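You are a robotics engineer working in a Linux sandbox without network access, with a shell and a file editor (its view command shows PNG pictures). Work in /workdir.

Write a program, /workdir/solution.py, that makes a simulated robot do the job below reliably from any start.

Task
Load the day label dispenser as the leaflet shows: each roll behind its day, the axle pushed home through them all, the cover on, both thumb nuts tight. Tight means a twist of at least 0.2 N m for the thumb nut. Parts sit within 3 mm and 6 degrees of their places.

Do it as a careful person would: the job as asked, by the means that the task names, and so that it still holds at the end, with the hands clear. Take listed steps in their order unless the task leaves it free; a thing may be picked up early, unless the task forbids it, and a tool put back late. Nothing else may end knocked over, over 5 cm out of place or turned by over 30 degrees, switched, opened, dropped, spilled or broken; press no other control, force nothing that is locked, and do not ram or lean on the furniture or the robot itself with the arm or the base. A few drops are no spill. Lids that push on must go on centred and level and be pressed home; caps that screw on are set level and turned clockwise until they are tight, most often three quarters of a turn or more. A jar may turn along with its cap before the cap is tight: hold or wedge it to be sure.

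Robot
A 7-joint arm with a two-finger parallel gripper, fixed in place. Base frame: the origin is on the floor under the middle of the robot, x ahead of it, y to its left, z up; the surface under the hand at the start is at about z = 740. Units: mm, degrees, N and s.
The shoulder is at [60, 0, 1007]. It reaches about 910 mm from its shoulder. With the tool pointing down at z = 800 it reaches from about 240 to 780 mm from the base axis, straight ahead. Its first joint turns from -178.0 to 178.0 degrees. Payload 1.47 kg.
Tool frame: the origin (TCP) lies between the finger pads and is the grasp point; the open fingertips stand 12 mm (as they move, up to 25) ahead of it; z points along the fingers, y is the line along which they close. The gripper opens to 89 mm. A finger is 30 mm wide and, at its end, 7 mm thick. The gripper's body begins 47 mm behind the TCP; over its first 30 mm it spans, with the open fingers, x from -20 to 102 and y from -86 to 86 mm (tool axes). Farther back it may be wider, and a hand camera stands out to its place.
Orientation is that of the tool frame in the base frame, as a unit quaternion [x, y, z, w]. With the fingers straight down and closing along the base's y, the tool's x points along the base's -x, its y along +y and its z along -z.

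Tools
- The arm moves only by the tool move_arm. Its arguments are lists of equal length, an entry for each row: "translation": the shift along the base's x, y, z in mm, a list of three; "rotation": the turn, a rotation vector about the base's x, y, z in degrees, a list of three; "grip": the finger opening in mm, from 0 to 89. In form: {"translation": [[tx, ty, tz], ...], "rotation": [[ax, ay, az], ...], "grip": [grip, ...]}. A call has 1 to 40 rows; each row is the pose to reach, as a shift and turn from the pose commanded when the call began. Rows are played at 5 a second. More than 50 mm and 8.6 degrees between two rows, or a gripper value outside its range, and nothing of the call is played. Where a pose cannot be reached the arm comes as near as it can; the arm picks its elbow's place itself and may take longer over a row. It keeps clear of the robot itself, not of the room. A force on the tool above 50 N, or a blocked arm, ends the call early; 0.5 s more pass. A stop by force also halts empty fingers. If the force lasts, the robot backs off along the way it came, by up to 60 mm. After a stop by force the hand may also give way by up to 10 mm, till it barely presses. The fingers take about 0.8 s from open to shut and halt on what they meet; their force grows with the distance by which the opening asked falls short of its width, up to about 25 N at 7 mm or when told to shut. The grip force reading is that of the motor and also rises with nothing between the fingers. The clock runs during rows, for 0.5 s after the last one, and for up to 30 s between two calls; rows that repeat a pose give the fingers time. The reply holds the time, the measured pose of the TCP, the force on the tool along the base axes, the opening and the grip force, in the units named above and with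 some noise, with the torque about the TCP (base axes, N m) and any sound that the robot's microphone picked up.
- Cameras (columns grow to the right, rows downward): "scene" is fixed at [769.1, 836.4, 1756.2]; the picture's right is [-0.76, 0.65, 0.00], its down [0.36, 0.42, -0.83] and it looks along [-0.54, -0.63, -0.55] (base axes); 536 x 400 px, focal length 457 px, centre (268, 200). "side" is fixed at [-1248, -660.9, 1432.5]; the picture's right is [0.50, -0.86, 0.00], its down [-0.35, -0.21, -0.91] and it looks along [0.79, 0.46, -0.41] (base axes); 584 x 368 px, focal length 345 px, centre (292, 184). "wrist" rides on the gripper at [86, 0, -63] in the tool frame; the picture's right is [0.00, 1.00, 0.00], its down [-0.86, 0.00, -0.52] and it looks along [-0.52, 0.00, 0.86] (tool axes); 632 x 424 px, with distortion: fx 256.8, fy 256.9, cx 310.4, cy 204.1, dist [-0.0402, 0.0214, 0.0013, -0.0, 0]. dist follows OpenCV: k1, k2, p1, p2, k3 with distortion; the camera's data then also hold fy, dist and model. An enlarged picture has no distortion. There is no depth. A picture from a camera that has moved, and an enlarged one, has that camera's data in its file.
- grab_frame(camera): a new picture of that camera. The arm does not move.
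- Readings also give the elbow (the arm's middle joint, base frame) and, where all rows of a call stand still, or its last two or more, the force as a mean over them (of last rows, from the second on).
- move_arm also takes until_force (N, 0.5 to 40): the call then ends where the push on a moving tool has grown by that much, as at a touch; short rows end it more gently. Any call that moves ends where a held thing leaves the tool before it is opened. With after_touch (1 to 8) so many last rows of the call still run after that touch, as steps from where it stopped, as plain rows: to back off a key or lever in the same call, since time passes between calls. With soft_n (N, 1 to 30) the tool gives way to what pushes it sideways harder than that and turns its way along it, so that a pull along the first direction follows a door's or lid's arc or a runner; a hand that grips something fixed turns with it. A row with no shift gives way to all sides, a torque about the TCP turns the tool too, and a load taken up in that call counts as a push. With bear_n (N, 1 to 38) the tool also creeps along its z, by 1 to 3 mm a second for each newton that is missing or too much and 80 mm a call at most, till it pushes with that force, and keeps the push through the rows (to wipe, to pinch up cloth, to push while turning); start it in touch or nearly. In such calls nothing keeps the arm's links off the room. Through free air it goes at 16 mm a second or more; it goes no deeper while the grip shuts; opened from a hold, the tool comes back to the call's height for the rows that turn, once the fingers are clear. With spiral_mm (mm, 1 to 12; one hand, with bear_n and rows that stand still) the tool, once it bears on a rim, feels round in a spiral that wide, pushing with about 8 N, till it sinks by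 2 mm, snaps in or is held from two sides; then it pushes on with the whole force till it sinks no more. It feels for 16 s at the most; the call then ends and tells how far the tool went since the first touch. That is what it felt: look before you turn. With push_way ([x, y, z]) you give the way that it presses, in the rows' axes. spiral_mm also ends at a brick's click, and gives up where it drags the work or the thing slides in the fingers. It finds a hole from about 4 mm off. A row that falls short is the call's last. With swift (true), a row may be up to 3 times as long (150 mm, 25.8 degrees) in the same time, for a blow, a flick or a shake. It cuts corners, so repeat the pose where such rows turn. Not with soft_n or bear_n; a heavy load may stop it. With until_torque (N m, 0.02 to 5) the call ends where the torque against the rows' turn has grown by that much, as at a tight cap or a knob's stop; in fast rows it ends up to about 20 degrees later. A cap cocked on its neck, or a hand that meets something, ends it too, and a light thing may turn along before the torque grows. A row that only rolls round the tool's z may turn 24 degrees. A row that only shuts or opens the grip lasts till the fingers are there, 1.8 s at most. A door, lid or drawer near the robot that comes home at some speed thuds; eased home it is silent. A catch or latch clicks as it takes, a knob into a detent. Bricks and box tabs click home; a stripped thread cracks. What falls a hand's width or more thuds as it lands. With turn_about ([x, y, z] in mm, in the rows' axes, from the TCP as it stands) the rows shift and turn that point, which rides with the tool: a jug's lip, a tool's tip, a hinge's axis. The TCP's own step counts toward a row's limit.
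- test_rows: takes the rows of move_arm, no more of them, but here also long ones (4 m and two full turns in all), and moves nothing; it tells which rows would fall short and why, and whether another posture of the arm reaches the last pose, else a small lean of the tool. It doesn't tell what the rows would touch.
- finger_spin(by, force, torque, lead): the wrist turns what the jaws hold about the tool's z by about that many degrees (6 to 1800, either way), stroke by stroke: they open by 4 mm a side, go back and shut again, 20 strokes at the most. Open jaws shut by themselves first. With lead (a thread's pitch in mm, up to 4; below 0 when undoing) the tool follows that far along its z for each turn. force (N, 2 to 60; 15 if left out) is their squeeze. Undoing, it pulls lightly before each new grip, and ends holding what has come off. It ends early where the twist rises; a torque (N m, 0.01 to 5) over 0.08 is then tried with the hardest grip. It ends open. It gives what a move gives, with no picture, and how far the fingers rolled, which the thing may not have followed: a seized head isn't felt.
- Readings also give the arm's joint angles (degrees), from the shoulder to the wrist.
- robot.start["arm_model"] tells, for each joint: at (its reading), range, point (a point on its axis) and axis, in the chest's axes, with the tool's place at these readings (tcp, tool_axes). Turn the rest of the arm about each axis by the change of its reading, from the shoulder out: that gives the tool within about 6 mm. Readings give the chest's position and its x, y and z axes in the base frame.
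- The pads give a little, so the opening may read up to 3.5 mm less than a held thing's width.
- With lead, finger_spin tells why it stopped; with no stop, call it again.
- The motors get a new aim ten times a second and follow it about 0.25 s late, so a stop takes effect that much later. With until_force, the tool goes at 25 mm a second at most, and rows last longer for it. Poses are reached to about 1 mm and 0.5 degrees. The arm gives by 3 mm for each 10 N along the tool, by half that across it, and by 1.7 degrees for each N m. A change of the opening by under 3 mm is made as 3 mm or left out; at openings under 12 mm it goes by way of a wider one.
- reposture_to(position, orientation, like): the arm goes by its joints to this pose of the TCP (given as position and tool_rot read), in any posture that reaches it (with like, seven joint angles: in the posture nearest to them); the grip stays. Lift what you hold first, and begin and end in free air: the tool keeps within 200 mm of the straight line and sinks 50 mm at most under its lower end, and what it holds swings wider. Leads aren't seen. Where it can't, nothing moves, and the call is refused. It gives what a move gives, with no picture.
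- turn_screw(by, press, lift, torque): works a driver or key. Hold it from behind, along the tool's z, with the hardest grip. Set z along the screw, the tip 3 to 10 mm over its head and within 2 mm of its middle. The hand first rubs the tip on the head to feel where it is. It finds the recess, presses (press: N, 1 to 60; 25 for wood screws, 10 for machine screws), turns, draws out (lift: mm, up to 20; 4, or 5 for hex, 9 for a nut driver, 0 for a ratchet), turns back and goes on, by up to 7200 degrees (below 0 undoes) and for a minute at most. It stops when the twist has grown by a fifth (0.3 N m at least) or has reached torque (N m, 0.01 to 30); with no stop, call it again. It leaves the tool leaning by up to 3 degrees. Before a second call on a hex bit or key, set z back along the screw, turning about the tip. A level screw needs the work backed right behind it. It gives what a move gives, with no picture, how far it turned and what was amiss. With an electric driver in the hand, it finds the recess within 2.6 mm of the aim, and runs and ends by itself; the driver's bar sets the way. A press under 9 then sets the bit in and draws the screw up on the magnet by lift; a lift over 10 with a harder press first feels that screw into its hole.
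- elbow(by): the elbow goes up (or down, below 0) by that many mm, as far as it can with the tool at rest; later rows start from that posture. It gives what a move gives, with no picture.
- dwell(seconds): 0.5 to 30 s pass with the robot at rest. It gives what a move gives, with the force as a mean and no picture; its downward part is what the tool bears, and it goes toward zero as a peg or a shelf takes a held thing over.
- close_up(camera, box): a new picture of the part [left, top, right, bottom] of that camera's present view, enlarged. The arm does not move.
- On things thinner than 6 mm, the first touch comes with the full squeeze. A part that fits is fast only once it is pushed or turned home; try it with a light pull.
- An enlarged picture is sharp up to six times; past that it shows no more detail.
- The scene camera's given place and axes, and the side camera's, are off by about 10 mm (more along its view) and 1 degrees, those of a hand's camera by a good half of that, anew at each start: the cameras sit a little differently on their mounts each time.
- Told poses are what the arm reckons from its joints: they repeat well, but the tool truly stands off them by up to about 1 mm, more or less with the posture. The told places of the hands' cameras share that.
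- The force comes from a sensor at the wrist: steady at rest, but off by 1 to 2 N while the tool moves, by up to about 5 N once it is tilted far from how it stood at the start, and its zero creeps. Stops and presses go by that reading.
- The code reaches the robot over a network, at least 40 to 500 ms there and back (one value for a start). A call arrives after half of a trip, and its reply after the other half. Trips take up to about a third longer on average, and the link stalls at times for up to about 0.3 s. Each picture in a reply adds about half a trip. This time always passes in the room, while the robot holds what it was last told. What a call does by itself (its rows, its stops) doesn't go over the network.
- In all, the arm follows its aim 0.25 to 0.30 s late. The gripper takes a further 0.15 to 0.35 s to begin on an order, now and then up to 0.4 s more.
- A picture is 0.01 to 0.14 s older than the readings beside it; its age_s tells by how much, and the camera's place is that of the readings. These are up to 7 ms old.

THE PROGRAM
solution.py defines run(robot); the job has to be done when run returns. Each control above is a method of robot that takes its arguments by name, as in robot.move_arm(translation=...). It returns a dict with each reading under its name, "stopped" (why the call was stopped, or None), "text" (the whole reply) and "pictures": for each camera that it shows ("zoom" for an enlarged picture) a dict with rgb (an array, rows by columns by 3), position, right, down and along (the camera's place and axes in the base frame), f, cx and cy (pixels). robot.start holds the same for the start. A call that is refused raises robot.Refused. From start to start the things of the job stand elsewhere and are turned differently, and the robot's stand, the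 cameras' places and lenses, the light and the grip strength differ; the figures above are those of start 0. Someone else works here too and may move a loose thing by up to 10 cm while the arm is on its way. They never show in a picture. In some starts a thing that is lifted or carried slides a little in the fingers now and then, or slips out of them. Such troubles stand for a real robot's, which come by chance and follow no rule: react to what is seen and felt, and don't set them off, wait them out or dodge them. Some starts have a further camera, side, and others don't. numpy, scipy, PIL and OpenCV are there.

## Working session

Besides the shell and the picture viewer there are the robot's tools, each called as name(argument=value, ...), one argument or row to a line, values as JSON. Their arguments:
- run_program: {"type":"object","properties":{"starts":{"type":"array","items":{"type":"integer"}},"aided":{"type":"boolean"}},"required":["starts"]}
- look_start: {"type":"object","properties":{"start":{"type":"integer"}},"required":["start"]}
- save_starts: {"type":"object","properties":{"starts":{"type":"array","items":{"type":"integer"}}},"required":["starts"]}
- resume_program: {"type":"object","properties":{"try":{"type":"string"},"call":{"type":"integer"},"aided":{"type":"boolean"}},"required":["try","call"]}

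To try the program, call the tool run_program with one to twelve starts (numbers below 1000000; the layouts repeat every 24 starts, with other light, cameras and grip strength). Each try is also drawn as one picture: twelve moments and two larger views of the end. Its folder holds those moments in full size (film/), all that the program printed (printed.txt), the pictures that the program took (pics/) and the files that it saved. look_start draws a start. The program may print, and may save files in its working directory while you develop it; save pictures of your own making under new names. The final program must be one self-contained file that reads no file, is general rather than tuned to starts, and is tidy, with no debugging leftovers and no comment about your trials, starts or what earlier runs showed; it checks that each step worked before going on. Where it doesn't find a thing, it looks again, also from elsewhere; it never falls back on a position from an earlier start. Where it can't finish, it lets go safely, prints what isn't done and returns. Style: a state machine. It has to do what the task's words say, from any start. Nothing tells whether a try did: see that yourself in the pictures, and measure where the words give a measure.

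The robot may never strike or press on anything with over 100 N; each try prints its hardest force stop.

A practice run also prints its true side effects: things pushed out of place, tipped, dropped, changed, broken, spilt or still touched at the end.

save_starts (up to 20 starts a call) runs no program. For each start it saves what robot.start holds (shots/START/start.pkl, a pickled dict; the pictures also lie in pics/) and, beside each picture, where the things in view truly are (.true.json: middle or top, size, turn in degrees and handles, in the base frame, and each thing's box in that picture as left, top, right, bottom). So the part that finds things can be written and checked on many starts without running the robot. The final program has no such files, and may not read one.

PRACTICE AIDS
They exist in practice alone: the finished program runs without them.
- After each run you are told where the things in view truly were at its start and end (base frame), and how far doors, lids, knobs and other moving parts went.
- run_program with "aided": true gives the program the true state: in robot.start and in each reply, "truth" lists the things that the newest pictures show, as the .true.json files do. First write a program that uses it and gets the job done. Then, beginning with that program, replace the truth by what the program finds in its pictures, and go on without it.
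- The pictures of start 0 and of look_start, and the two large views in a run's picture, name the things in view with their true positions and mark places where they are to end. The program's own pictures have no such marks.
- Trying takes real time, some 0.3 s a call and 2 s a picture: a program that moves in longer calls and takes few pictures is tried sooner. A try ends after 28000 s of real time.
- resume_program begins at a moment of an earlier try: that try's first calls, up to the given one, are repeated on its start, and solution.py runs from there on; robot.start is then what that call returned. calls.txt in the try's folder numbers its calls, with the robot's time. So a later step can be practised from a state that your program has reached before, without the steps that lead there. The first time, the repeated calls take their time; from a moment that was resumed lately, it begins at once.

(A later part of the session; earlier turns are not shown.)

```bash
cd /workdir && sed -n 331,740p src/e_job.py; cat src/f_run.py src/m.py src/dev.py
```

```text
        if part.pose is None:
            return 'survey'
        if part.cramped:
            return 'drag'
        if part.kind == 'axle':
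            return 'push_axle' if in_bore(part.pose) else 'take'
        if part.kind == 'nut':
            return 'tighten' if part.lies_at(part.pose, part.seat, 9.0, 15.0) else 'take'
        return 'check' if part.lies_at(part.pose, part.seat) else 'take'

    def survey(self):
        """Looks over the table, station by station, for all parts whose places are not known."""
        wanted, tries = self.part, self.setbacks.get(self.part, 0)
        stations = [np.array([u, v, 0.0]) + min(tries // 2, 1) * 60.0 * level(130.0 * tries) for u, v in STATIONS]
        if wanted.lost_at is not None:
            stations.insert(0, wanted.lost_at * [1, 1, 0])
        self.traces = []
        for number, station in enumerate(stations):
            missing = [part for part in self.parts if part.pose is None]
            if not missing or (wanted not in missing and number > 3):
                break
            self.go(self.vantage(station, 400.0, off_axis=10.0), OPEN, lowest=200.0)
            self.eye.tint = None
            view = self.eye.look()
            self.eye.tint = view.white
            for part in missing:
                spotted = [(score, pose) for score, pose in spot(view, part) if self.plausible(part, pose, view)]
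                guesses = [pose for score, pose in spotted if score > LIKELY[part.kind]][:8]
                if part is wanted:
                    self.traces += spotted
                    if part.lost_at is not None and np.hypot(*station[:2]) < 260.0:
                        guesses += self.nests(part)[:None if part.kind == 'axle' else 1]
                part.pose = next(filter(None, (self.confirm(part, guess) for guess in guesses)), None)
        return 'search' if wanted.pose is None or wanted.lost_at is not None else 'choose'

    def search(self):
        """Looks closely at a part that has strayed, or at the likeliest traces of it, and at what it may have upset."""
        part = self.part
        if part.pose is None:
            part.pose = self.follow_traces(part)
        elif not (in_bore(part.pose) if part is self.axle else part.lies_at(part.pose, part.seat, 9.0, 15.0)):
            part.pose = self.examine(part, part.pose) or part.pose
        for other in self.parts:
            if other.kind == 'roll' and other.pose is None and other.lost_at is not None and part.distance(other.lost_at) < 200.0:
                other.pose = self.examine(other, flat_frame(other.lost_at, 0.0))
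        return 'choose'

    # States: handling.

    def plan(self, part):
        """How to take the part and where to: (grip, tool at the part, tool at the goal, the stand if it needs one)."""
        kind, obstacles = part.kind, self.obstacles(part)

        def place(pose, *ways, approach=0.0):
            return Spot(self.frame, kind, pose, obstacles, list(ways), approach)

        def untried(choices):
            return [grip for grip in choices if not any(resembles(kind, grip, bad) for bad in part.bad_grips)]

        start, up = place(part.pose, LIFT * EZ, approach=APPROACH), WAIT[kind] * EZ
        if kind == 'axle':
            back = (AXLE_AT_BORE - 12.0 - AXLE_BORNE) * EX
            seat = place(axis_frame([AXLE_BORNE, 0.0, BORE_Z], EX), up, back, back + up)
        else:
            seat = place(part.seat, up, up + 10.0 * EZ)
        way = plan_grip(untried(grips(kind)), start, seat)
        if way is not None:
            return way + (None,)
        for stand in STANDS[kind] + HALFWAY.get(kind, []):
            if clearance(stand.out(part.skin), self.others(part)) > 15.0 and not part.lies_at(part.pose, stand, 15.0, 20.0):
                aside = place(stand, LIFT * EZ, approach=APPROACH)
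                way = plan_grip(untried(spare_grips(kind)), start, aside)
                if way is not None and (stand not in STANDS[kind] or plan_grip(grips(kind), aside, seat) is not None):
                    return way + (stand,)
        part.cramped, part.bad_grips = not part.bad_grips, []
        raise Trouble('the %s cannot be reached where it lies' % part)

    def take(self):
        """Measures the part from close above, grips it and lifts it."""
        part = self.part
        self.grip, tool, _, _ = self.plan(part)
        for _ in range(3):
            hover, opening = tool.backed(APPROACH + 20.0), min(self.grip.width + 30.0, OPEN)
            if not self.reaches(hover) or clearance(hover.out(hand_points(opening)), self.obstacles()) < 3.0:
                hover = tool.moved(LIFT * EZ)
            screened = hidden(part.focus(part.pose)[None], hover.out(LENS), FIXTURES[2:4])[0]
            self.go(self.vantage(part.focus(part.pose), 200.0) if screened else hover, opening)
            self.look_before_taking(part)
            planned, (self.grip, tool, self.target, self.stand) = tool, self.plan(part)
            changed = max(np.linalg.norm(turn_between(planned.axes, tool.axes)), np.linalg.norm(planned.origin - tool.origin)) > 25.0
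            if not changed:
                break
        if changed or screened:
            self.go(tool.moved(LIFT * EZ))
        self.source = tool
        self.close_on(tool)
        self.move(self.aim.moved(LIFT * EZ), step=10.0, until_force=15.0)
        if self.stand is None:
            return 'fit_' + part.kind
        part.bad_grips = []
        return self.setback('the %s needs a better grip' % part, 'set_aside')

    def bad_grip(self, reason):
        """A trouble for which the grip may be to blame, so that the next try takes another."""
        self.part.bad_grips.append(self.grip)
        return Trouble(reason % self.part)

    def close_on(self, tool):
        """Comes down on the part along the fingers and closes them on it."""
        self.move(tool.backed(APPROACH), step=15.0, rest=2, grip=self.grip.width + SLACK[self.part.kind])
        if self.touch(tool, 5.0, 4.0) > 2.0:
            raise self.bad_grip('the fingers met something beside the %s')
        self.hand.set_grip(0.0)
        if abs(self.hand.width - self.grip.width + 0.5) > 3.0:
            raise Trouble('the fingers did not close on the %s' % self.part)
        self.held = self.squared(self.aim.holding(self.part.pose))

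    def squared(self, held):
        """The part's pose in the tool frame once the flat pads have centred and aligned it."""
        along = held.axes[:, 0]
        aligned = unit(along * ([0, 1, 0] if abs(along[1]) > 0.7 else [1, 0, 1]))
        return Frame(held.origin * [1, 0, 1], turn(np.degrees(np.cross(along, aligned))) @ held.axes)

    def let_go(self, rise=LIFT):
        """Opens the fingers just enough and draws them up."""
        self.part.pose, self.held = self.tool.carry(self.held), None
        self.hand.set_grip(self.hand.width + SLACK[self.part.kind])
        self.move(self.aim.moved(rise * EZ), step=10.0, until_force=10.0)

    def lower_onto(self, goal, force, slack, shifts):
        """Brings the held part down on its goal, trying the shifts in turn until it sinks to within `slack`."""
        up = WAIT[self.part.kind] * EZ
        self.go(self.tool_for(goal).moved(up))
        for shift in shifts:
            self.look_in_hand()
            tool = self.tool_for(goal.moved(shift))
            if not (self.reaches(tool, -6.0) and self.reaches(tool.moved(up), -6.0)):
                raise Trouble('the %s has turned too far in the fingers' % self.part)
            self.move(tool.moved(up), step=5.0, rest=1)
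            self.hand.trim()
            if self.touch(tool.moved((slack + 2.0) * EZ), force, 2.5) < 1.0:
                self.to(tool.moved(-3.0 * EZ), step=1.0, until_force=force)
                if self.tool.origin[2] - tool.origin[2] < slack:
                    return
            self.move(tool.moved(up), step=8.0, rest=1)
        raise self.bad_grip('the %s did not go down into its place')

    def set_aside(self):
        """Puts the part down where it can be taken again in a better grip."""
        tool = self.tool_for(self.stand)
        self.go(tool.moved(LIFT * EZ))
        self.touch(tool.moved(12.0 * EZ), 3.0, 5.0)
        self.touch(tool.moved(-4.0 * EZ), 3.0, 1.5)
        self.let_go()
        self.part.pose = self.stand.moved(-3.0 * EZ) if self.stand in HALFWAY['nut'] else self.stand
        return 'take'

    def drag(self):
        """Presses the fingertips on a part that no grip reaches, and draws it toward free room."""
        part, opening = self.part, 13.0
        part.cramped = False
        with suppress(Trouble):
            self.plan(part)
            return 'take'
        part.cramped = False
        points, walls = part.pose.out(part.skin), FIXTURES[:4] + [easel(EASEL_FOOT)] + self.others(part)
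        shift = max(ring(30.0, 12), key=lambda shift: sum(clearance(points + k * shift, walls) for k in (0.5, 1.0)))
        top = (part.focus(part.pose) + 0.3 * shift * (part is self.cover)) * [1, 1, 0] + points[:, 2].max() * EZ
        for lean, heading in product((0, 15, 30, 45), range(0, 360, 30)):
            tool = flat_frame(top, heading).carry(pinch(-15.0 * np.sign(lean), 0.0, 0.0, lean, opening))
            way = [tool.moved(k * shift + z * EZ) for k in (0, 1) for z in (-10.0, LIFT)]
            swept = np.vstack([pose.out(hand_points(opening)) for pose in way])
            if all(self.reaches(pose, 2.0) for pose in way) and clearance(swept, walls + FIXTURES[4:6]) > 3.0:
                break
        else:
            raise Trouble('there is no room for the hand over the %s' % part)
        self.go(tool.moved(30.0 * EZ), opening)
        self.touch(tool.moved((5.0 - top[2]) * EZ), 4.0, 1.5)
        self.to(self.aim.moved(shift), step=1.0, bear_n=5.0, push_way=[0.0, 0.0, -1.0])
        self.hand.resync(self.hand.reply)
        self.move(self.aim.moved(LIFT * EZ), step=10.0)
        part.lose()
        return 'choose'

    def check(self):
        """Makes sure that the part sits in its place."""
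        part = self.part
        part.done = self.inspected = False
        if not self.seated(part):
            return self.setback('the %s does not sit right' % part, REDO[part.kind])
        part.done = True
        return 'choose'

    def fit_roll(self):
        self.lower_onto(self.part.seat, 3.0, 3.0, [k * EX for k in (0.0, 1.5, -1.5)])
        self.let_go()
        return 'check'

    def fit_axle(self):
        """Feels for the bore with the axle's tip and slides the axle in until the fingers near the wall."""
        def at(u, v=0.0, z=0.0):
            return self.tool_for(axis_frame([u, v, BORE_Z + z], EX))

        before = AXLE_AT_BORE - 12.0
        self.go(at(before, z=WAIT['axle']))
        self.move(at(before), step=10.0, rest=1)
        self.hand.trim()
        for v, z in [(0, 0), (0, 3), (0, -3), (0, 6), (0, -6), (3, 0), (-3, 0), (0, 9), (0, -9), (0, 12), (0, -12)]:
            self.move(at(before, v, z), step=3.0)
            if self.touch(at(AXLE_AT_BORE + 14.0, v, z), 3.0, 1.5) < 1.0:
                break
            self.move(at(before, v, z), step=4.0)
        else:
            raise Trouble('the axle did not find the bore')
        grip_at = self.held.inverse().origin * [1, 0, 0]
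        self.held = self.held.carry(Frame(grip_at, turn(np.degrees(z / (AXLE_HALF - grip_at[0])) * (self.held.axes.T @ (self.aim.axes.T @ EY))))
                                    .carry(Frame(-grip_at, np.eye(3))))
        points, depth = hand_points(WIDTH['axle'] + SLACK['axle']), AXLE_BORNE
        while depth < -45.0 and clearance(at(depth + 1.0).out(points), self.obstacles(self.axle)) > 3.0:
            depth += 1.0
        self.move(at(AXLE_AT_BORE + 14.0), step=1.0, until_force=10.0)
        if self.touch(at(depth), 6.0, 5.0) > depth - AXLE_BORNE + 1.0:
            raise Trouble('the axle is blocked inside the dispenser')
        self.let_go()
        return 'push_axle'

    def push_axle(self):
        """Takes the axle by its knob, levels it and pushes it into the far bore."""
        axle = self.axle
        bore, home = np.array([-STUD_U, 0.0, BORE_Z - 0.7]), axle.seat.origin[0]

        def plan(pose):
            ends = [Spot(self.frame, 'axle', p, self.obstacles(axle), [LIFT * EZ]) for p in (pose, axle.seat)]
            way = plan_grip(knob_grips(), *ends)
            if way is None:
                raise Trouble('the knob of the axle cannot be reached')
            return way

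        if axle.pose.origin[0] < home - 25.0:
            along = EX - (bore[2] - BORE_Z + CORE_R - ROD_R) / (axle.pose.origin[0] + AXLE_HALF - bore[0]) * EZ
            guess = axis_frame(bore + (axle.pose.origin[0] - bore[0]) * along, along)
            self.go(plan(guess)[1].backed(70.0), 60.0)
            axle.pose, share = self.measure(axle, guess, self.view_of(axle, guess, 12.0), (10, 2.5, 1, 0.01, 0.5, 2), pivot=bore)
            if share < 0.6:
                raise Trouble('the knob of the axle is not seen at the bore')
        else:
            self.go(plan(axle.pose)[1].backed(70.0), 60.0)
        self.grip, tool, self.target = plan(axle.pose)
        self.close_on(tool)
        start = axle.pose.origin[0]
        for rise in (0.0, 0.7, -0.7, 1.4, -1.4, 2.1, 2.8):
            along = unit(EX + np.radians(rise) * EZ)

            def at(u):
                return self.tool_for(axis_frame(bore - 0.3 * EZ + (u - bore[0]) * along, along))

            self.move(at(start), step=1.0, rest=1, until_force=15.0)
            self.touch(at(max(start, home - 14.0)), 6.0, 3.0)
            start = home - 16.0
            if self.touch(at(home + 4.0), 6.0, 1.0) < 7.0:
                break
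        else:
            raise Trouble('the axle did not enter the far bore')
        self.move(self.aim.moved((self.tool.origin - self.aim.origin) * EX), step=1.0, rest=1)
        self.let_go()
        return 'check'

    def fit_cover(self):
        self.lower_onto(self.cover.seat, 4.0, 3.0, lattice(1.8))
        self.let_go()
        return 'check'

    def fit_nut(self):
        self.lower_onto(self.part.seat.moved((NUT_START_Z - NUT_Z) * EZ), 3.0, 2.5, lattice(1.5))
        return 'tighten'

    def strokes(self, nut):
        """The lean and the first and last heading for turning a nut clockwise as far as the arm can at a time."""
        outward = azimuth(self.frame.out(nut.seat.origin)) - self.frame.heading
        points, obstacles = hand_points(WIDTH['nut'] + SLACK['nut'])[::2], self.obstacles(nut)
        for lean in range(0, 61, 5):
            def fits(roll):
                tools = [nut_pinch(outward + roll, lean).moved(nut.seat.origin + z * EZ) for z in (0.0, 20.0)]
                return all(self.reaches(tool, 2.0) for tool in tools) and clearance(tools[0].out(points), obstacles) > 1.0

            if fits(0):
                first, last = (next((roll - step for roll in range(step, 25 * step, step) if not fits(roll)), 24 * step)
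                               for step in (5, -5))
                if first - last >= 70:
< truncated lines 290-329 >
... snug = max(felt) > SNUG
                twists = twists + felt if snug else []
            else:
                snug = not sweep(first, last, 8.0, until_torque=0.15)
                heading = last + (self.tool.heading - last + 30.0) % 360.0 - 30.0 if snug else last
            turned += first - heading
            hand.set_grip(width + SLACK['nut'])
            sweep(heading, first, 8.0, rest=2)
        if sum(t > TIGHT for t in twists) < 3:
            raise Trouble('the %s does not come tight' % nut)
        self.move(self.aim.moved(LIFT * EZ), step=10.0, until_force=10.0)
        return 'check'

    def inspect(self):
        """Looks once more at the rolls before the axle goes in, and at the axle and the nuts in the end."""
        for part in self.parts:
            if part.done and (part.kind in ('axle', 'nut') or not self.axle.done and part.kind == 'roll'):
                self.part = part
                state = self.check()
                if not part.done:
                    return state
        self.inspected = True
        return 'choose'

    # States: setbacks and the end.

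    def setback(self, reason, then):
        """Counts a setback against the part at hand; gives the state to go on with."""
        print('Setback: %s.' % reason)
        self.setbacks[self.part] = self.setbacks.get(self.part, 0) + 1
        self.inspected = False
        return then if self.setbacks[self.part] <= MOST_SETBACKS else 'give_up'

    def draw_up(self):
        """Opens the fingers if they press on something that is not held, and lifts the hand out of the work."""
        if self.held is None and self.hand.squeezing:
            self.hand.set_grip(self.hand.width + 10.0)
        if self.hand.p[2] < TABLE_NOMINAL + 160.0:
            self.hand.shift(LIFT * EZ, step=8.0, until_force=10.0)

    def recover(self):
        """Frees the hand; a part that is still held goes back to where it was taken, else all loose parts are sought anew."""
        part = self.part
        self.hand.feel()
        if self.held is not None:
            pose = self.tool.carry(self.held)
            if not self.hand.squeezing:
                part.pose, self.held = pose, None
            elif part.kind == 'axle' and in_bore(pose):
                if pose.origin[0] > AXLE_BORNE - 1.0:
                    self.let_go()
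                    return 'choose'
                self.move(self.aim.moved((AXLE_AT_BORE - 20.0 - pose.origin[0]) * EX), step=4.0, until_force=15.0)
        self.draw_up()
        self.hand.raise_elbow()
        if self.held is not None:
            self.target, self.stand = self.source, part.pose
            return 'set_aside'
        if part is None:
            return 'locate'
        for loose in self.parts:
            if not loose.done:
                loose.lose()
        return 'choose'

    def give_up(self):
        """Puts down what the hand still holds and leaves the rest as it is."""
        try:
            if self.recover() == 'set_aside':
                self.set_aside()
        except (Trouble, self.robot.Refused):
            if self.held is not None:
                self.hand.shift(-300.0 * EZ, step=5.0, until_force=3.0)
                self.held = None
            self.draw_up()
        print('Not done: %s.' % ', '.join(str(part) for part in self.parts if not part.done))
        return 'done'

    def finish(self):
        self.go(self.vantage(np.zeros(3), 400.0), OPEN, lowest=200.0)
        print('The dispenser is loaded.')
        return 'done'


def run(robot):
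    job, state = Job(robot), 'locate'
    while state != 'done':
        try:
            state = getattr(job, state)()
        except (Trouble, robot.Refused) as trouble:
            state = job.setback(trouble, 'recover') if state != 'give_up' else 'done'
def run(robot):
    J, state = make(robot); robot = J.robot; troubles = 0
    while state != 'done':
        STATE[0] = TAG[0] = state
        robot.verbose = state not in ('locate', 'calibrate', 'survey', 'check', 'inspect')
        if state in ('take', 'push_axle', 'tighten', 'survey'): checkpoint(J, state)
        print('STATE', state, J.part, 't=%.0f' % robot.t)
        try:
            last, state = state, getattr(J, state)()
            if last == 'calibrate' and robot.truth:
                T = truth_frame(robot.truth)
                print('frame', T.into(J.frame.origin), wrap(J.frame.heading - T.heading))
        except (Trouble, robot.Refused) as e:
            troubles += 1
            print('TROUBLE', state, J.part, e); say('T%d' % robot.n, state, str(e)[:70])
            peek(J, '')
            if troubles >= MAXT: break
            state = J.setback(e, 'recover') if state != 'give_up' else 'done'
        except Exception:
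            print(traceback.format_exc()); say(traceback.format_exc()[-300:]); break
    say('end', state, 'calls', robot.n, 't', robot.t, [str(p) for p in J.parts if not p.done])
    print('END', state, 'calls', robot.n, 't', robot.t, [str(p) for p in J.parts if not p.done])
    peek(J, '')
    final(J)
MAXT = 12


# ---- development only ----
import pickle, time, traceback, sys, os, glob, builtins
np.set_printoptions(precision=2, suppress=True, linewidth=160)
_log = open('log.txt', 'w', buffering=1)
say = builtins.print
def print(*a, **k):
    say(*a, file=_log, **k)
class Spy:
    def __init__(s, robot):
        s._r = robot; s.start = robot.start; s.Refused = robot.Refused; s.truth = {}; s.n = 0; s.t = 0; s.last = robot.start; s.verbose = True
        s.take(robot.start)
    def take(s, r):
        nuts = 0
        for t in r.get('truth') or []:
            k = t['name']
            if k == 'thumb nut':
                k = k + str(nuts); nuts += 1
            s.truth[k] = t
        s.fresh = r.get('truth')
        if 't' in r: s.t = r['t']; s.last = r
    def __getattr__(s, k):
        f = getattr(s._r, k)
        def call(**kw):
            r = f(**kw); s.n += 1; s.take(r)
            if 'elbow' in r and k not in ('close_up', 'grab_frame'):
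                W = np.array(r['position']) - 247 * Rotation.from_quat(r['tool_rot']).as_matrix()[:, 2] - SHOULDER; E = np.array(r['elbow']) - SHOULDER
                A = axis_frame([0, 0, 0], W).into(E); sw = np.degrees(np.arctan2(A[1], A[2]))
                if k == 'elbow' or abs(sw - getattr(s, '_sw', 0) if '_sw' in s.__dict__ else sw) > 20: print('   SWIVEL %d %.0f' % (s.n, sw), r['joint angles']); s._sw = sw
            if k not in ('close_up', 'grab_frame', 'test_rows'):
                extra = {a: b for a, b in r.items() if a not in ('stopped', 'text', 't', 'position', 'tool_rot', 'force', 'moment', 'grip_width', 'grip_force', 'joint angles', 'elbow', "joints allow a turn about the tool's z of", 'chest position', 'chest axes', 'truth', 'pictures', 'mean force')}
                if s.verbose or extra or r['stopped']:
                    J = JOB[0]
                    p = np.array(r['position']); F = np.array(r.get('mean force', r['force'])); M = np.array(r['moment'])
                    if J and J.frame is not None: p = J.frame.into(p); F = F @ J.frame.axes; M = M @ J.frame.axes
                    o = {a: b for a, b in kw.items() if a not in ('translation', 'rotation', 'grip', 'push_way', 'position', 'orientation', 'like')}
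                    print(f"   [{s.n} t={s.t}] {k if k != 'move_arm' else len(kw['grip'])} {o or ''} p={p.round(1)} F={F.round(1)} M={M} w={r['grip_width']} gf={r['grip_force']} j={[int(a) for a in r['joint angles']]}", (r['stopped'] or '').replace('the force on the tool changed by as much as was asked', 'TOUCH').split('; the commanded')[0], {a: b for a, b in extra.items() if not a.startswith('stop')} or '', 'SHORT' if 'out of reach' in r['text'] else '')
            return r
        return call
JOB = [None]; TAG = ['']; EXTRA = [None]
_look = Eye.look
def look(self, points=None):
    v = _look(self, points)
    J = JOB[0]; v.n = self.robot.n; v.truth = self.robot.fresh
    fr = lambda f: None if f is None else (f.origin, f.axes)
    ok, jpg = cv2.imencode('.png', v.rgb[..., ::-1])
    pickle.dump(dict(png=jpg, f=v.f, centre=v.centre, told=fr(v.told), tool=fr(v.tool), opening=v.opening, mount=fr(self.mount), frame=fr(J.frame), truth=self.robot.fresh, tag=TAG[0], inD=True, tint=self.tint, extra=EXTRA[0], parts=flat(J.parts), within=fr(self.within)), open('w%04d.pk' % self.robot.n, 'wb'))
    return v
Eye.look = look
def truth_frame(th):
    red = np.array(th['red label roll']['centre']); br = np.array(th['brown label roll']['centre'])
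    h = round(heading_of(br - red) / 45) * 45
    o = red + 374 * level(h) - 35 * level(h + 90); o[2] = 740
    return flat_frame(o, h)
def tell(J, *names):
    for t in J.robot.fresh or []:
        if any(n in t['name'] for n in names):
            print('   TRUE', t['name'], J.frame.into(t['centre']).round(1), 'yaw', round(wrap(t['yaw'] - J.frame.heading), 1), 'tilt', t['tilt'], t['foot_top_z'], ('pitch %.1f' % axle_pitch(t)) if 'axle' in t['name'] else '', {k: v for k, v in t.items() if k not in ('name', 'centre', 'size', 'yaw', 'tilt', 'foot_top_z')} or '')
def peek(J, *names):
    """fresh truth of everything via the scene camera"""
    J.robot.grab_frame(camera='scene'); tell(J, *names)
def flat(o):
    if isinstance(o, Frame): return ('F', o.origin, o.axes)
    if isinstance(o, dict): return {k: flat(v) for k, v in o.items()}
    if isinstance(o, list): return [flat(v) for v in o]
    if type(o).__name__ == 'Part': return ('P', flat(dict(o.__dict__, bad_grips=[])))
    return o
def unflat(o):
    if isinstance(o, tuple) and len(o) == 3 and isinstance(o[0], str) and o[0] == 'F': return Frame(o[1], o[2])
    if isinstance(o, tuple) and len(o) == 2 and isinstance(o[0], str) and o[0] == 'P':
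        p = Part.__new__(Part); p.__dict__.update(unflat(o[1])); return p
    if isinstance(o, dict): return {k: unflat(v) for k, v in o.items()}
    if isinstance(o, list): return [unflat(v) for v in o]
    return o
def checkpoint(J, state):
    J.hand.note(J.robot.move_arm(translation=[[0, 0, 0]], rotation=[[0, 0, 0]], grip=[J.hand.grip]))
    d = dict(ip=J.parts.index(J.part) if J.part else None, job=flat({k: v for k, v in J.__dict__.items() if k not in ('robot', 'hand', 'eye', 'setbacks', 'traces', 'grip')}), eye=flat({k: v for k, v in J.eye.__dict__.items() if k not in ('robot', 'hand')}),
             aim=(J.hand.aim_p, J.hand.aim_R, J.hand.grip), n=J.robot.n, state=state, t=J.robot.t, p=J.hand.p, truth=J.robot.truth)
    pickle.dump(d, open('c%04d.ck' % J.robot.n, 'wb')); print('CHECKPOINT', state, J.robot.n, J.robot.t)
def make(robot):
    robot.start.setdefault('arm_model', pickle.load(open('/workdir/tmp/model0.pk', 'rb')))
    robot = Spy(robot)
    if robot.start['t'] < 1:
        J = Job(robot); JOB[0] = J; return J, 'locate'
    best = None
    for f in sorted(glob.glob('/workdir/runs/*/c*.ck'), reverse=True):
        d = pickle.load(open(f, 'rb'))
        e = abs(d['t'] - robot.start['t']) * 0.02 + np.abs(d['p'] - robot.start['position']).max()
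        if best is None or e < best[0]: best = (e, f, d)
    e, f, d = best; say('resume from', f, e)
    J = Job.__new__(Job); JOB[0] = J; J.robot = robot; J.hand = Hand(robot); J.hand.aim_p, J.hand.aim_R, J.hand.grip = d['aim']
    J.eye = Eye.__new__(Eye); J.eye.__dict__.update(unflat(d['eye'])); J.eye.robot, J.eye.hand = robot, J.hand
    J.__dict__.update(unflat(d['job'])); J.axle, J.cover = J.parts[7:9]; J.setbacks = {}; J.traces = []; J.__dict__.setdefault('inspected', True); [(p.__dict__.setdefault('lost_at', None), p.__dict__.setdefault('bad_grips', []), p.__dict__.setdefault('missed_at', []), p.__dict__.setdefault('cramped', False)) for p in J.parts]; J.part = J.parts[d['ip']] if d['ip'] is not None else None; robot.n = d['n']; robot.truth = {**d['truth'], **robot.truth}
    return J, d['state']
def axle_pitch(t):
    ext = t['foot_top_z'][1] - t['foot_top_z'][0]; tilt = np.radians(t['tilt'])
    ps = np.radians(np.arange(0, 30, 0.05)); r = np.arccos(np.clip(np.cos(tilt) / np.cos(ps), -1, 1))
    return np.degrees(ps[np.abs(262 * np.sin(ps) + 22 * np.cos(ps) * (np.abs(np.cos(r)) + np.sin(r)) - ext).argmin()])
_measure = Job.measure
def measure(self, part, guess, view, *a, **k):
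    f = 'w%04d.pk' % view.n; d = pickle.load(open(f, 'rb')); d['tag'] = '%s %s' % (STATE[0], part)
    d['extra'] = flat(dict(kind=part.kind, name=part.name, guess=guess, a=list(a), k=k)); pickle.dump(d, open(f, 'wb'))
    pose, share = _measure(self, part, guess, view, *a, **k)
    key = {'roll': part.name + ' label', 'axle': 'axle', 'cover': 'cover', 'nut': 'thumb'}[part.kind]
    T = [t for t in self.robot.fresh or [] if key in t['name']]
    s = ''
    if T:
        t = min(T, key=lambda t: np.linalg.norm(self.frame.into(t['centre']) - pose.origin))
        s = 'err %s true yaw %.1f tilt %s' % ((pose.origin - self.frame.into(t['centre'])).round(1), wrap(t['yaw'] - self.frame.heading), t['tilt'])
    print('  MEASURE w%04d' % self.robot.n, part, 'q %.2f' % share, pose.origin.round(1), 'moved', (pose.origin - guess.origin).round(1), part.turn_onto(guess, pose).round(1), 'h %.1f z %.1f' % (pose.heading, np.degrees(np.arcsin(pose.axes[2, 0]))), s)
    TAG[0] = STATE[0]; EXTRA[0] = None
    return pose, share
Job.measure = measure
STATE = ['']
def final(J):
    T = J.robot.truth
    if not all(p.done for p in J.parts) or 'clear cover' not in T: return
    J.go(J.vantage(np.array([-60.0, 0, 50]), 330.0, (0.2, 0.4, -1)), OPEN); J.eye.look(); T = J.robot.truth
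    nuts = sorted((J.frame.into(t['centre']) for t in J.robot.fresh if 'thumb' in t['name']), key=lambda p: p[0])
    if len(nuts) < 2: print('FINAL nuts unseen'); return
    o = (nuts[0] + nuts[1]) / 2 - NUT_Z * EZ
    e = lambda k, p: J.frame.into(T[k]['centre']) - o - p.seat.origin
    rolls = np.array([e(p.name + ' label roll', p) for p in J.parts[:7]])
    print('FINAL rolls', np.abs(rolls).max(0).round(1), 'axle', e('axle rod', J.axle).round(1), 'cover', e('clear cover', J.cover).round(1))

_anyhow = fit_anyhow
def fit_anyhow(part, place, views, obstacles):
    J = JOB[0]; t0 = time.process_time(); pose, share = _anyhow(part, place, views, obstacles)
    pickle.dump(dict(ns=[v.n for v in views], place=flat(place), kind=part.kind, name=part.name), open('x%04d.ex' % J.robot.n, 'wb'))
    key = part.name + ' label' if part.kind == 'roll' else part.kind if part.kind != 'nut' else 'thumb'
    T = [t for v in views for t in v.truth or [] if key in t['name']]; s = ''
    if T:
        t = min(T, key=lambda t: np.linalg.norm(J.frame.into(t['centre']) - pose.origin))
        s = 'err %s true yaw %.1f tilt %s' % ((pose.origin - J.frame.into(t['centre'])).round(1), wrap(t['yaw'] - J.frame.heading), t['tilt'])
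    print('  EXAMINE', [v.n for v in views], part, 'q %.2f' % share, pose.origin.round(1), 'h %.0f tilt %.0f' % (pose.heading, np.degrees(np.arccos(pose.axes[2, 2 if part.kind == 'cover' else 0]))), s, '%.1fs' % (time.process_time() - t0))
    return pose, share
```

resume_program(
  try="055_start19",
  call=88,
  aided=true,
)

```text
start 19: the program ran to its end; ended at 1601 s after 676 calls; force stops 0; side effects: none; picture: runs/056_start19/film.png
truly, at the start (base frame, mm): blue label roll middle [457.0, 79.0, 770.0], turned -90.0 degrees; yellow label roll middle [541.0, -7.0, 770.0], turned -90.0 degrees; red label roll middle [401.0, 79.0, 770.0], turned -90.0 degrees; brown label roll middle [569.0, 79.0, 770.0], turned -90.0 degrees; green label roll middle [429.0, -7.0, 770.0], turned -90.0 degrees; orange label roll middle [513.0, 79.0, 770.0], turned -90.0 degrees; black label roll middle [485.0, -7.0, 770.0], turned -90.0 degrees; axle rod middle [710.0, 225.0, 748.0], turned -159.0 degrees; clear cover middle [775.0, -41.0, 755.0], turned -178.0 degrees; thumb nut middle [545.0, 208.0, 748.0], turned -157.0 degrees; thumb nut middle [456.0, 210.0, 748.0], turned -76.0 degrees
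truly, at the end (base frame, mm): blue label roll middle [868.0, 46.0, 786.0], turned -90.0 degrees; yellow label roll middle [836.0, 46.0, 786.0], turned -90.0 degrees; red label roll middle [808.0, 44.0, 786.0], turned -90.0 degrees; brown label roll middle [775.0, 46.0, 786.0], turned 90.0 degrees; green label roll middle [744.0, 46.0, 786.0], turned -91.0 degrees; orange label roll middle [713.0, 46.0, 786.0], turned -90.0 degrees; black label roll middle [682.0, 45.0, 786.0], turned -91.0 degrees; axle rod middle [762.0, 44.0, 785.0], turned 180.0 degrees; clear cover middle [775.0, 44.0, 821.0], turned 180.0 degrees; thumb nut middle [658.0, 45.0, 832.0], turned 152.0 degrees; thumb nut middle [892.0, 45.0, 832.0], turned 176.0 degrees; day label leaflet middle [663.0, -234.0, 873.0], turned -177.0 degrees
resume from /workdir/runs/055_start19/c0088.ck 0.20000000000004547
T130 take the fingers met something beside the red roll
T218 fit_roll the brown roll did not go down into its place
T233 take the brown roll is no longer where it was
T303 take the hand was stopped: stopped in row 6: the held thing left the tool; 
T452 take the hand was stopped: stopped in row 4: the held thing left the tool; 
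end done calls 761 t 1598.7 []
```

```bash
cd /workdir && grep -E "STATE|TROUBLE|EXAMINE|FINAL|Setback" runs/056_start19/log.txt | cut -c1-190; cat tmp/rep.py
```

```text
STATE survey red roll t=165
STATE search red roll t=183
  EXAMINE [117, 119, 121] red roll q 0.99 [-149.9   52.6   12.8] h 1 tilt 1  2.7s
STATE choose red roll t=200
STATE take red roll t=204
TROUBLE take red roll the fingers met something beside the red roll
Setback: the fingers met something beside the red roll.
STATE recover red roll t=225
STATE choose red roll t=231
STATE survey red roll t=232
STATE search red roll t=237
  EXAMINE [149, 151, 153] red roll q 0.99 [-149.9   52.5   13.1] h -36 tilt 1  3.1s
STATE choose red roll t=256
STATE take red roll t=260
Setback: the red roll needs a better grip.
STATE set_aside red roll t=283
STATE take red roll t=304
STATE fit_roll red roll t=332
STATE check red roll t=350
STATE choose red roll t=352
STATE take brown roll t=353
STATE fit_roll brown roll t=375
TROUBLE fit_roll brown roll the brown roll did not go down into its place
Setback: the brown roll did not go down into its place.
STATE recover brown roll t=410
STATE set_aside brown roll t=416
STATE take brown roll t=437
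TROUBLE take brown roll the brown roll is no longer where it was
Setback: the brown roll is no longer where it was.
STATE recover brown roll t=446
STATE choose brown roll t=452
STATE survey brown roll t=452
STATE search brown roll t=496
  EXAMINE [276, 278, 280] brown roll q 0.91 [-222.5   31.5   32.2] h 130 tilt 80 err [-0.3 -0.6  0.3] true yaw -150.9 tilt 80 2.8s
STATE choose brown roll t=511
STATE take brown roll t=515
Setback: the brown roll needs a better grip.
STATE set_aside brown roll t=538
STATE take brown roll t=560
TROUBLE take brown roll the hand was stopped: stopped in row 6: the held thing left the tool; the commanded pose is now the measured one
Setback: the hand was stopped: stopped in row 6: the held thing left the tool; the commanded pose is now the measured one.
STATE recover brown roll t=576
STATE choose brown roll t=581
STATE survey brown roll t=582
STATE search brown roll t=595
  EXAMINE [325, 327, 329] brown roll q 0.96 [-201.6   30.9   30.3] h -1 tilt 90 err [-0.4 -0.2  0.5] true yaw 89.1 tilt 90 3.4s
STATE choose brown roll t=612
STATE take brown roll t=616
STATE fit_roll brown roll t=632
STATE check brown roll t=652
STATE choose brown roll t=656
STATE take green roll t=657
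STATE fit_roll green roll t=671
STATE check green roll t=690
STATE choose green roll t=694
STATE take orange roll t=695
STATE fit_roll orange roll t=708
STATE check orange roll t=726
STATE choose orange roll t=729
STATE take black roll t=730
STATE fit_roll black roll t=744
STATE check black roll t=764
STATE choose black roll t=768
STATE inspect axle t=768
STATE choose black roll t=784
STATE take axle t=785
STATE fit_axle axle t=800
STATE push_axle axle t=825
STATE check axle t=852
STATE choose axle t=858
STATE take cover t=859
TROUBLE take cover the hand was stopped: stopped in row 4: the held thing left the tool; the commanded pose is now the measured one
Setback: the hand was stopped: stopped in row 4: the held thing left the tool; the commanded pose is now the measured one.
STATE recover cover t=874
STATE choose cover t=880
STATE survey cover t=881
STATE search cover t=888
  EXAMINE [466, 468, 470] cover q 0.96 [ -0.  -86.1  16.2] h 1 tilt 0 err [ 0.1 -0.4  1.4] true yaw -178.9 tilt 0 1.9s
STATE choose cover t=908
STATE take cover t=911
STATE fit_cover cover t=927
STATE check cover t=940
STATE choose cover t=943
STATE take MON nut t=944
STATE fit_nut MON nut t=960
STATE tighten MON nut t=984
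STATE check MON nut t=1344
STATE choose MON nut t=1347
STATE take SUN nut t=1348
STATE fit_nut SUN nut t=1363
STATE tighten SUN nut t=1372
STATE check SUN nut t=1578
STATE choose SUN nut t=1580
STATE inspect None t=1580
STATE choose SUN nut t=1593
STATE finish None t=1593
FINAL rolls [2.  1.1 0. ] axle [-0.5 -1.  -1. ] cover [ 0. -1.  0.]
import sys,re,glob
for pat in sys.argv[1:]:
  for d in sorted(glob.glob('/workdir/runs/%s_*'%pat), key=lambda s:int(s.split('start')[1])):
    L=open(d+'/log.txt').read().split('\n'); st=''; setyaw={}; endyaw={}; low=[]; tries={}
    for l in L:
        if l.startswith('STATE'): st=l.split()[1]
        m=re.match(r'  MEASURE (w\d+) (.*?) q ([\d.]+) .*?(?:true yaw (\S+))?(?: tilt \d+)?$',l)
        if m and st.startswith('fit'): tries.setdefault(m.group(2),set()).add(m.group(1))
        if m:
            n,part,q,y=m.groups()
            if 'nut' in part and y:
                if st=='fit_nut': setyaw[part]=float(y)
                if st in('check','inspect'): endyaw[part]=float(y)
            if st in('take','check','inspect','push_axle') and float(q)<0.8: low.append('%s:%s:%s:%s'%(n,st,part.split()[0],q))
    dl={p:round((setyaw[p]-endyaw[p]+90)%360-90) for p in endyaw if p in setyaw}
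    end=[l for l in L if l.startswith('END')]
    print(d.split('/')[-1], end[0][4:40] if end else 'NO END', 'nuts', list(dl.values()), 'low', low[:6], 'tries', {k.split()[0]:len(v) for k,v in tries.items() if len(v)>1}, *[l[6:] for l in L if l.startswith('FINAL')])
```

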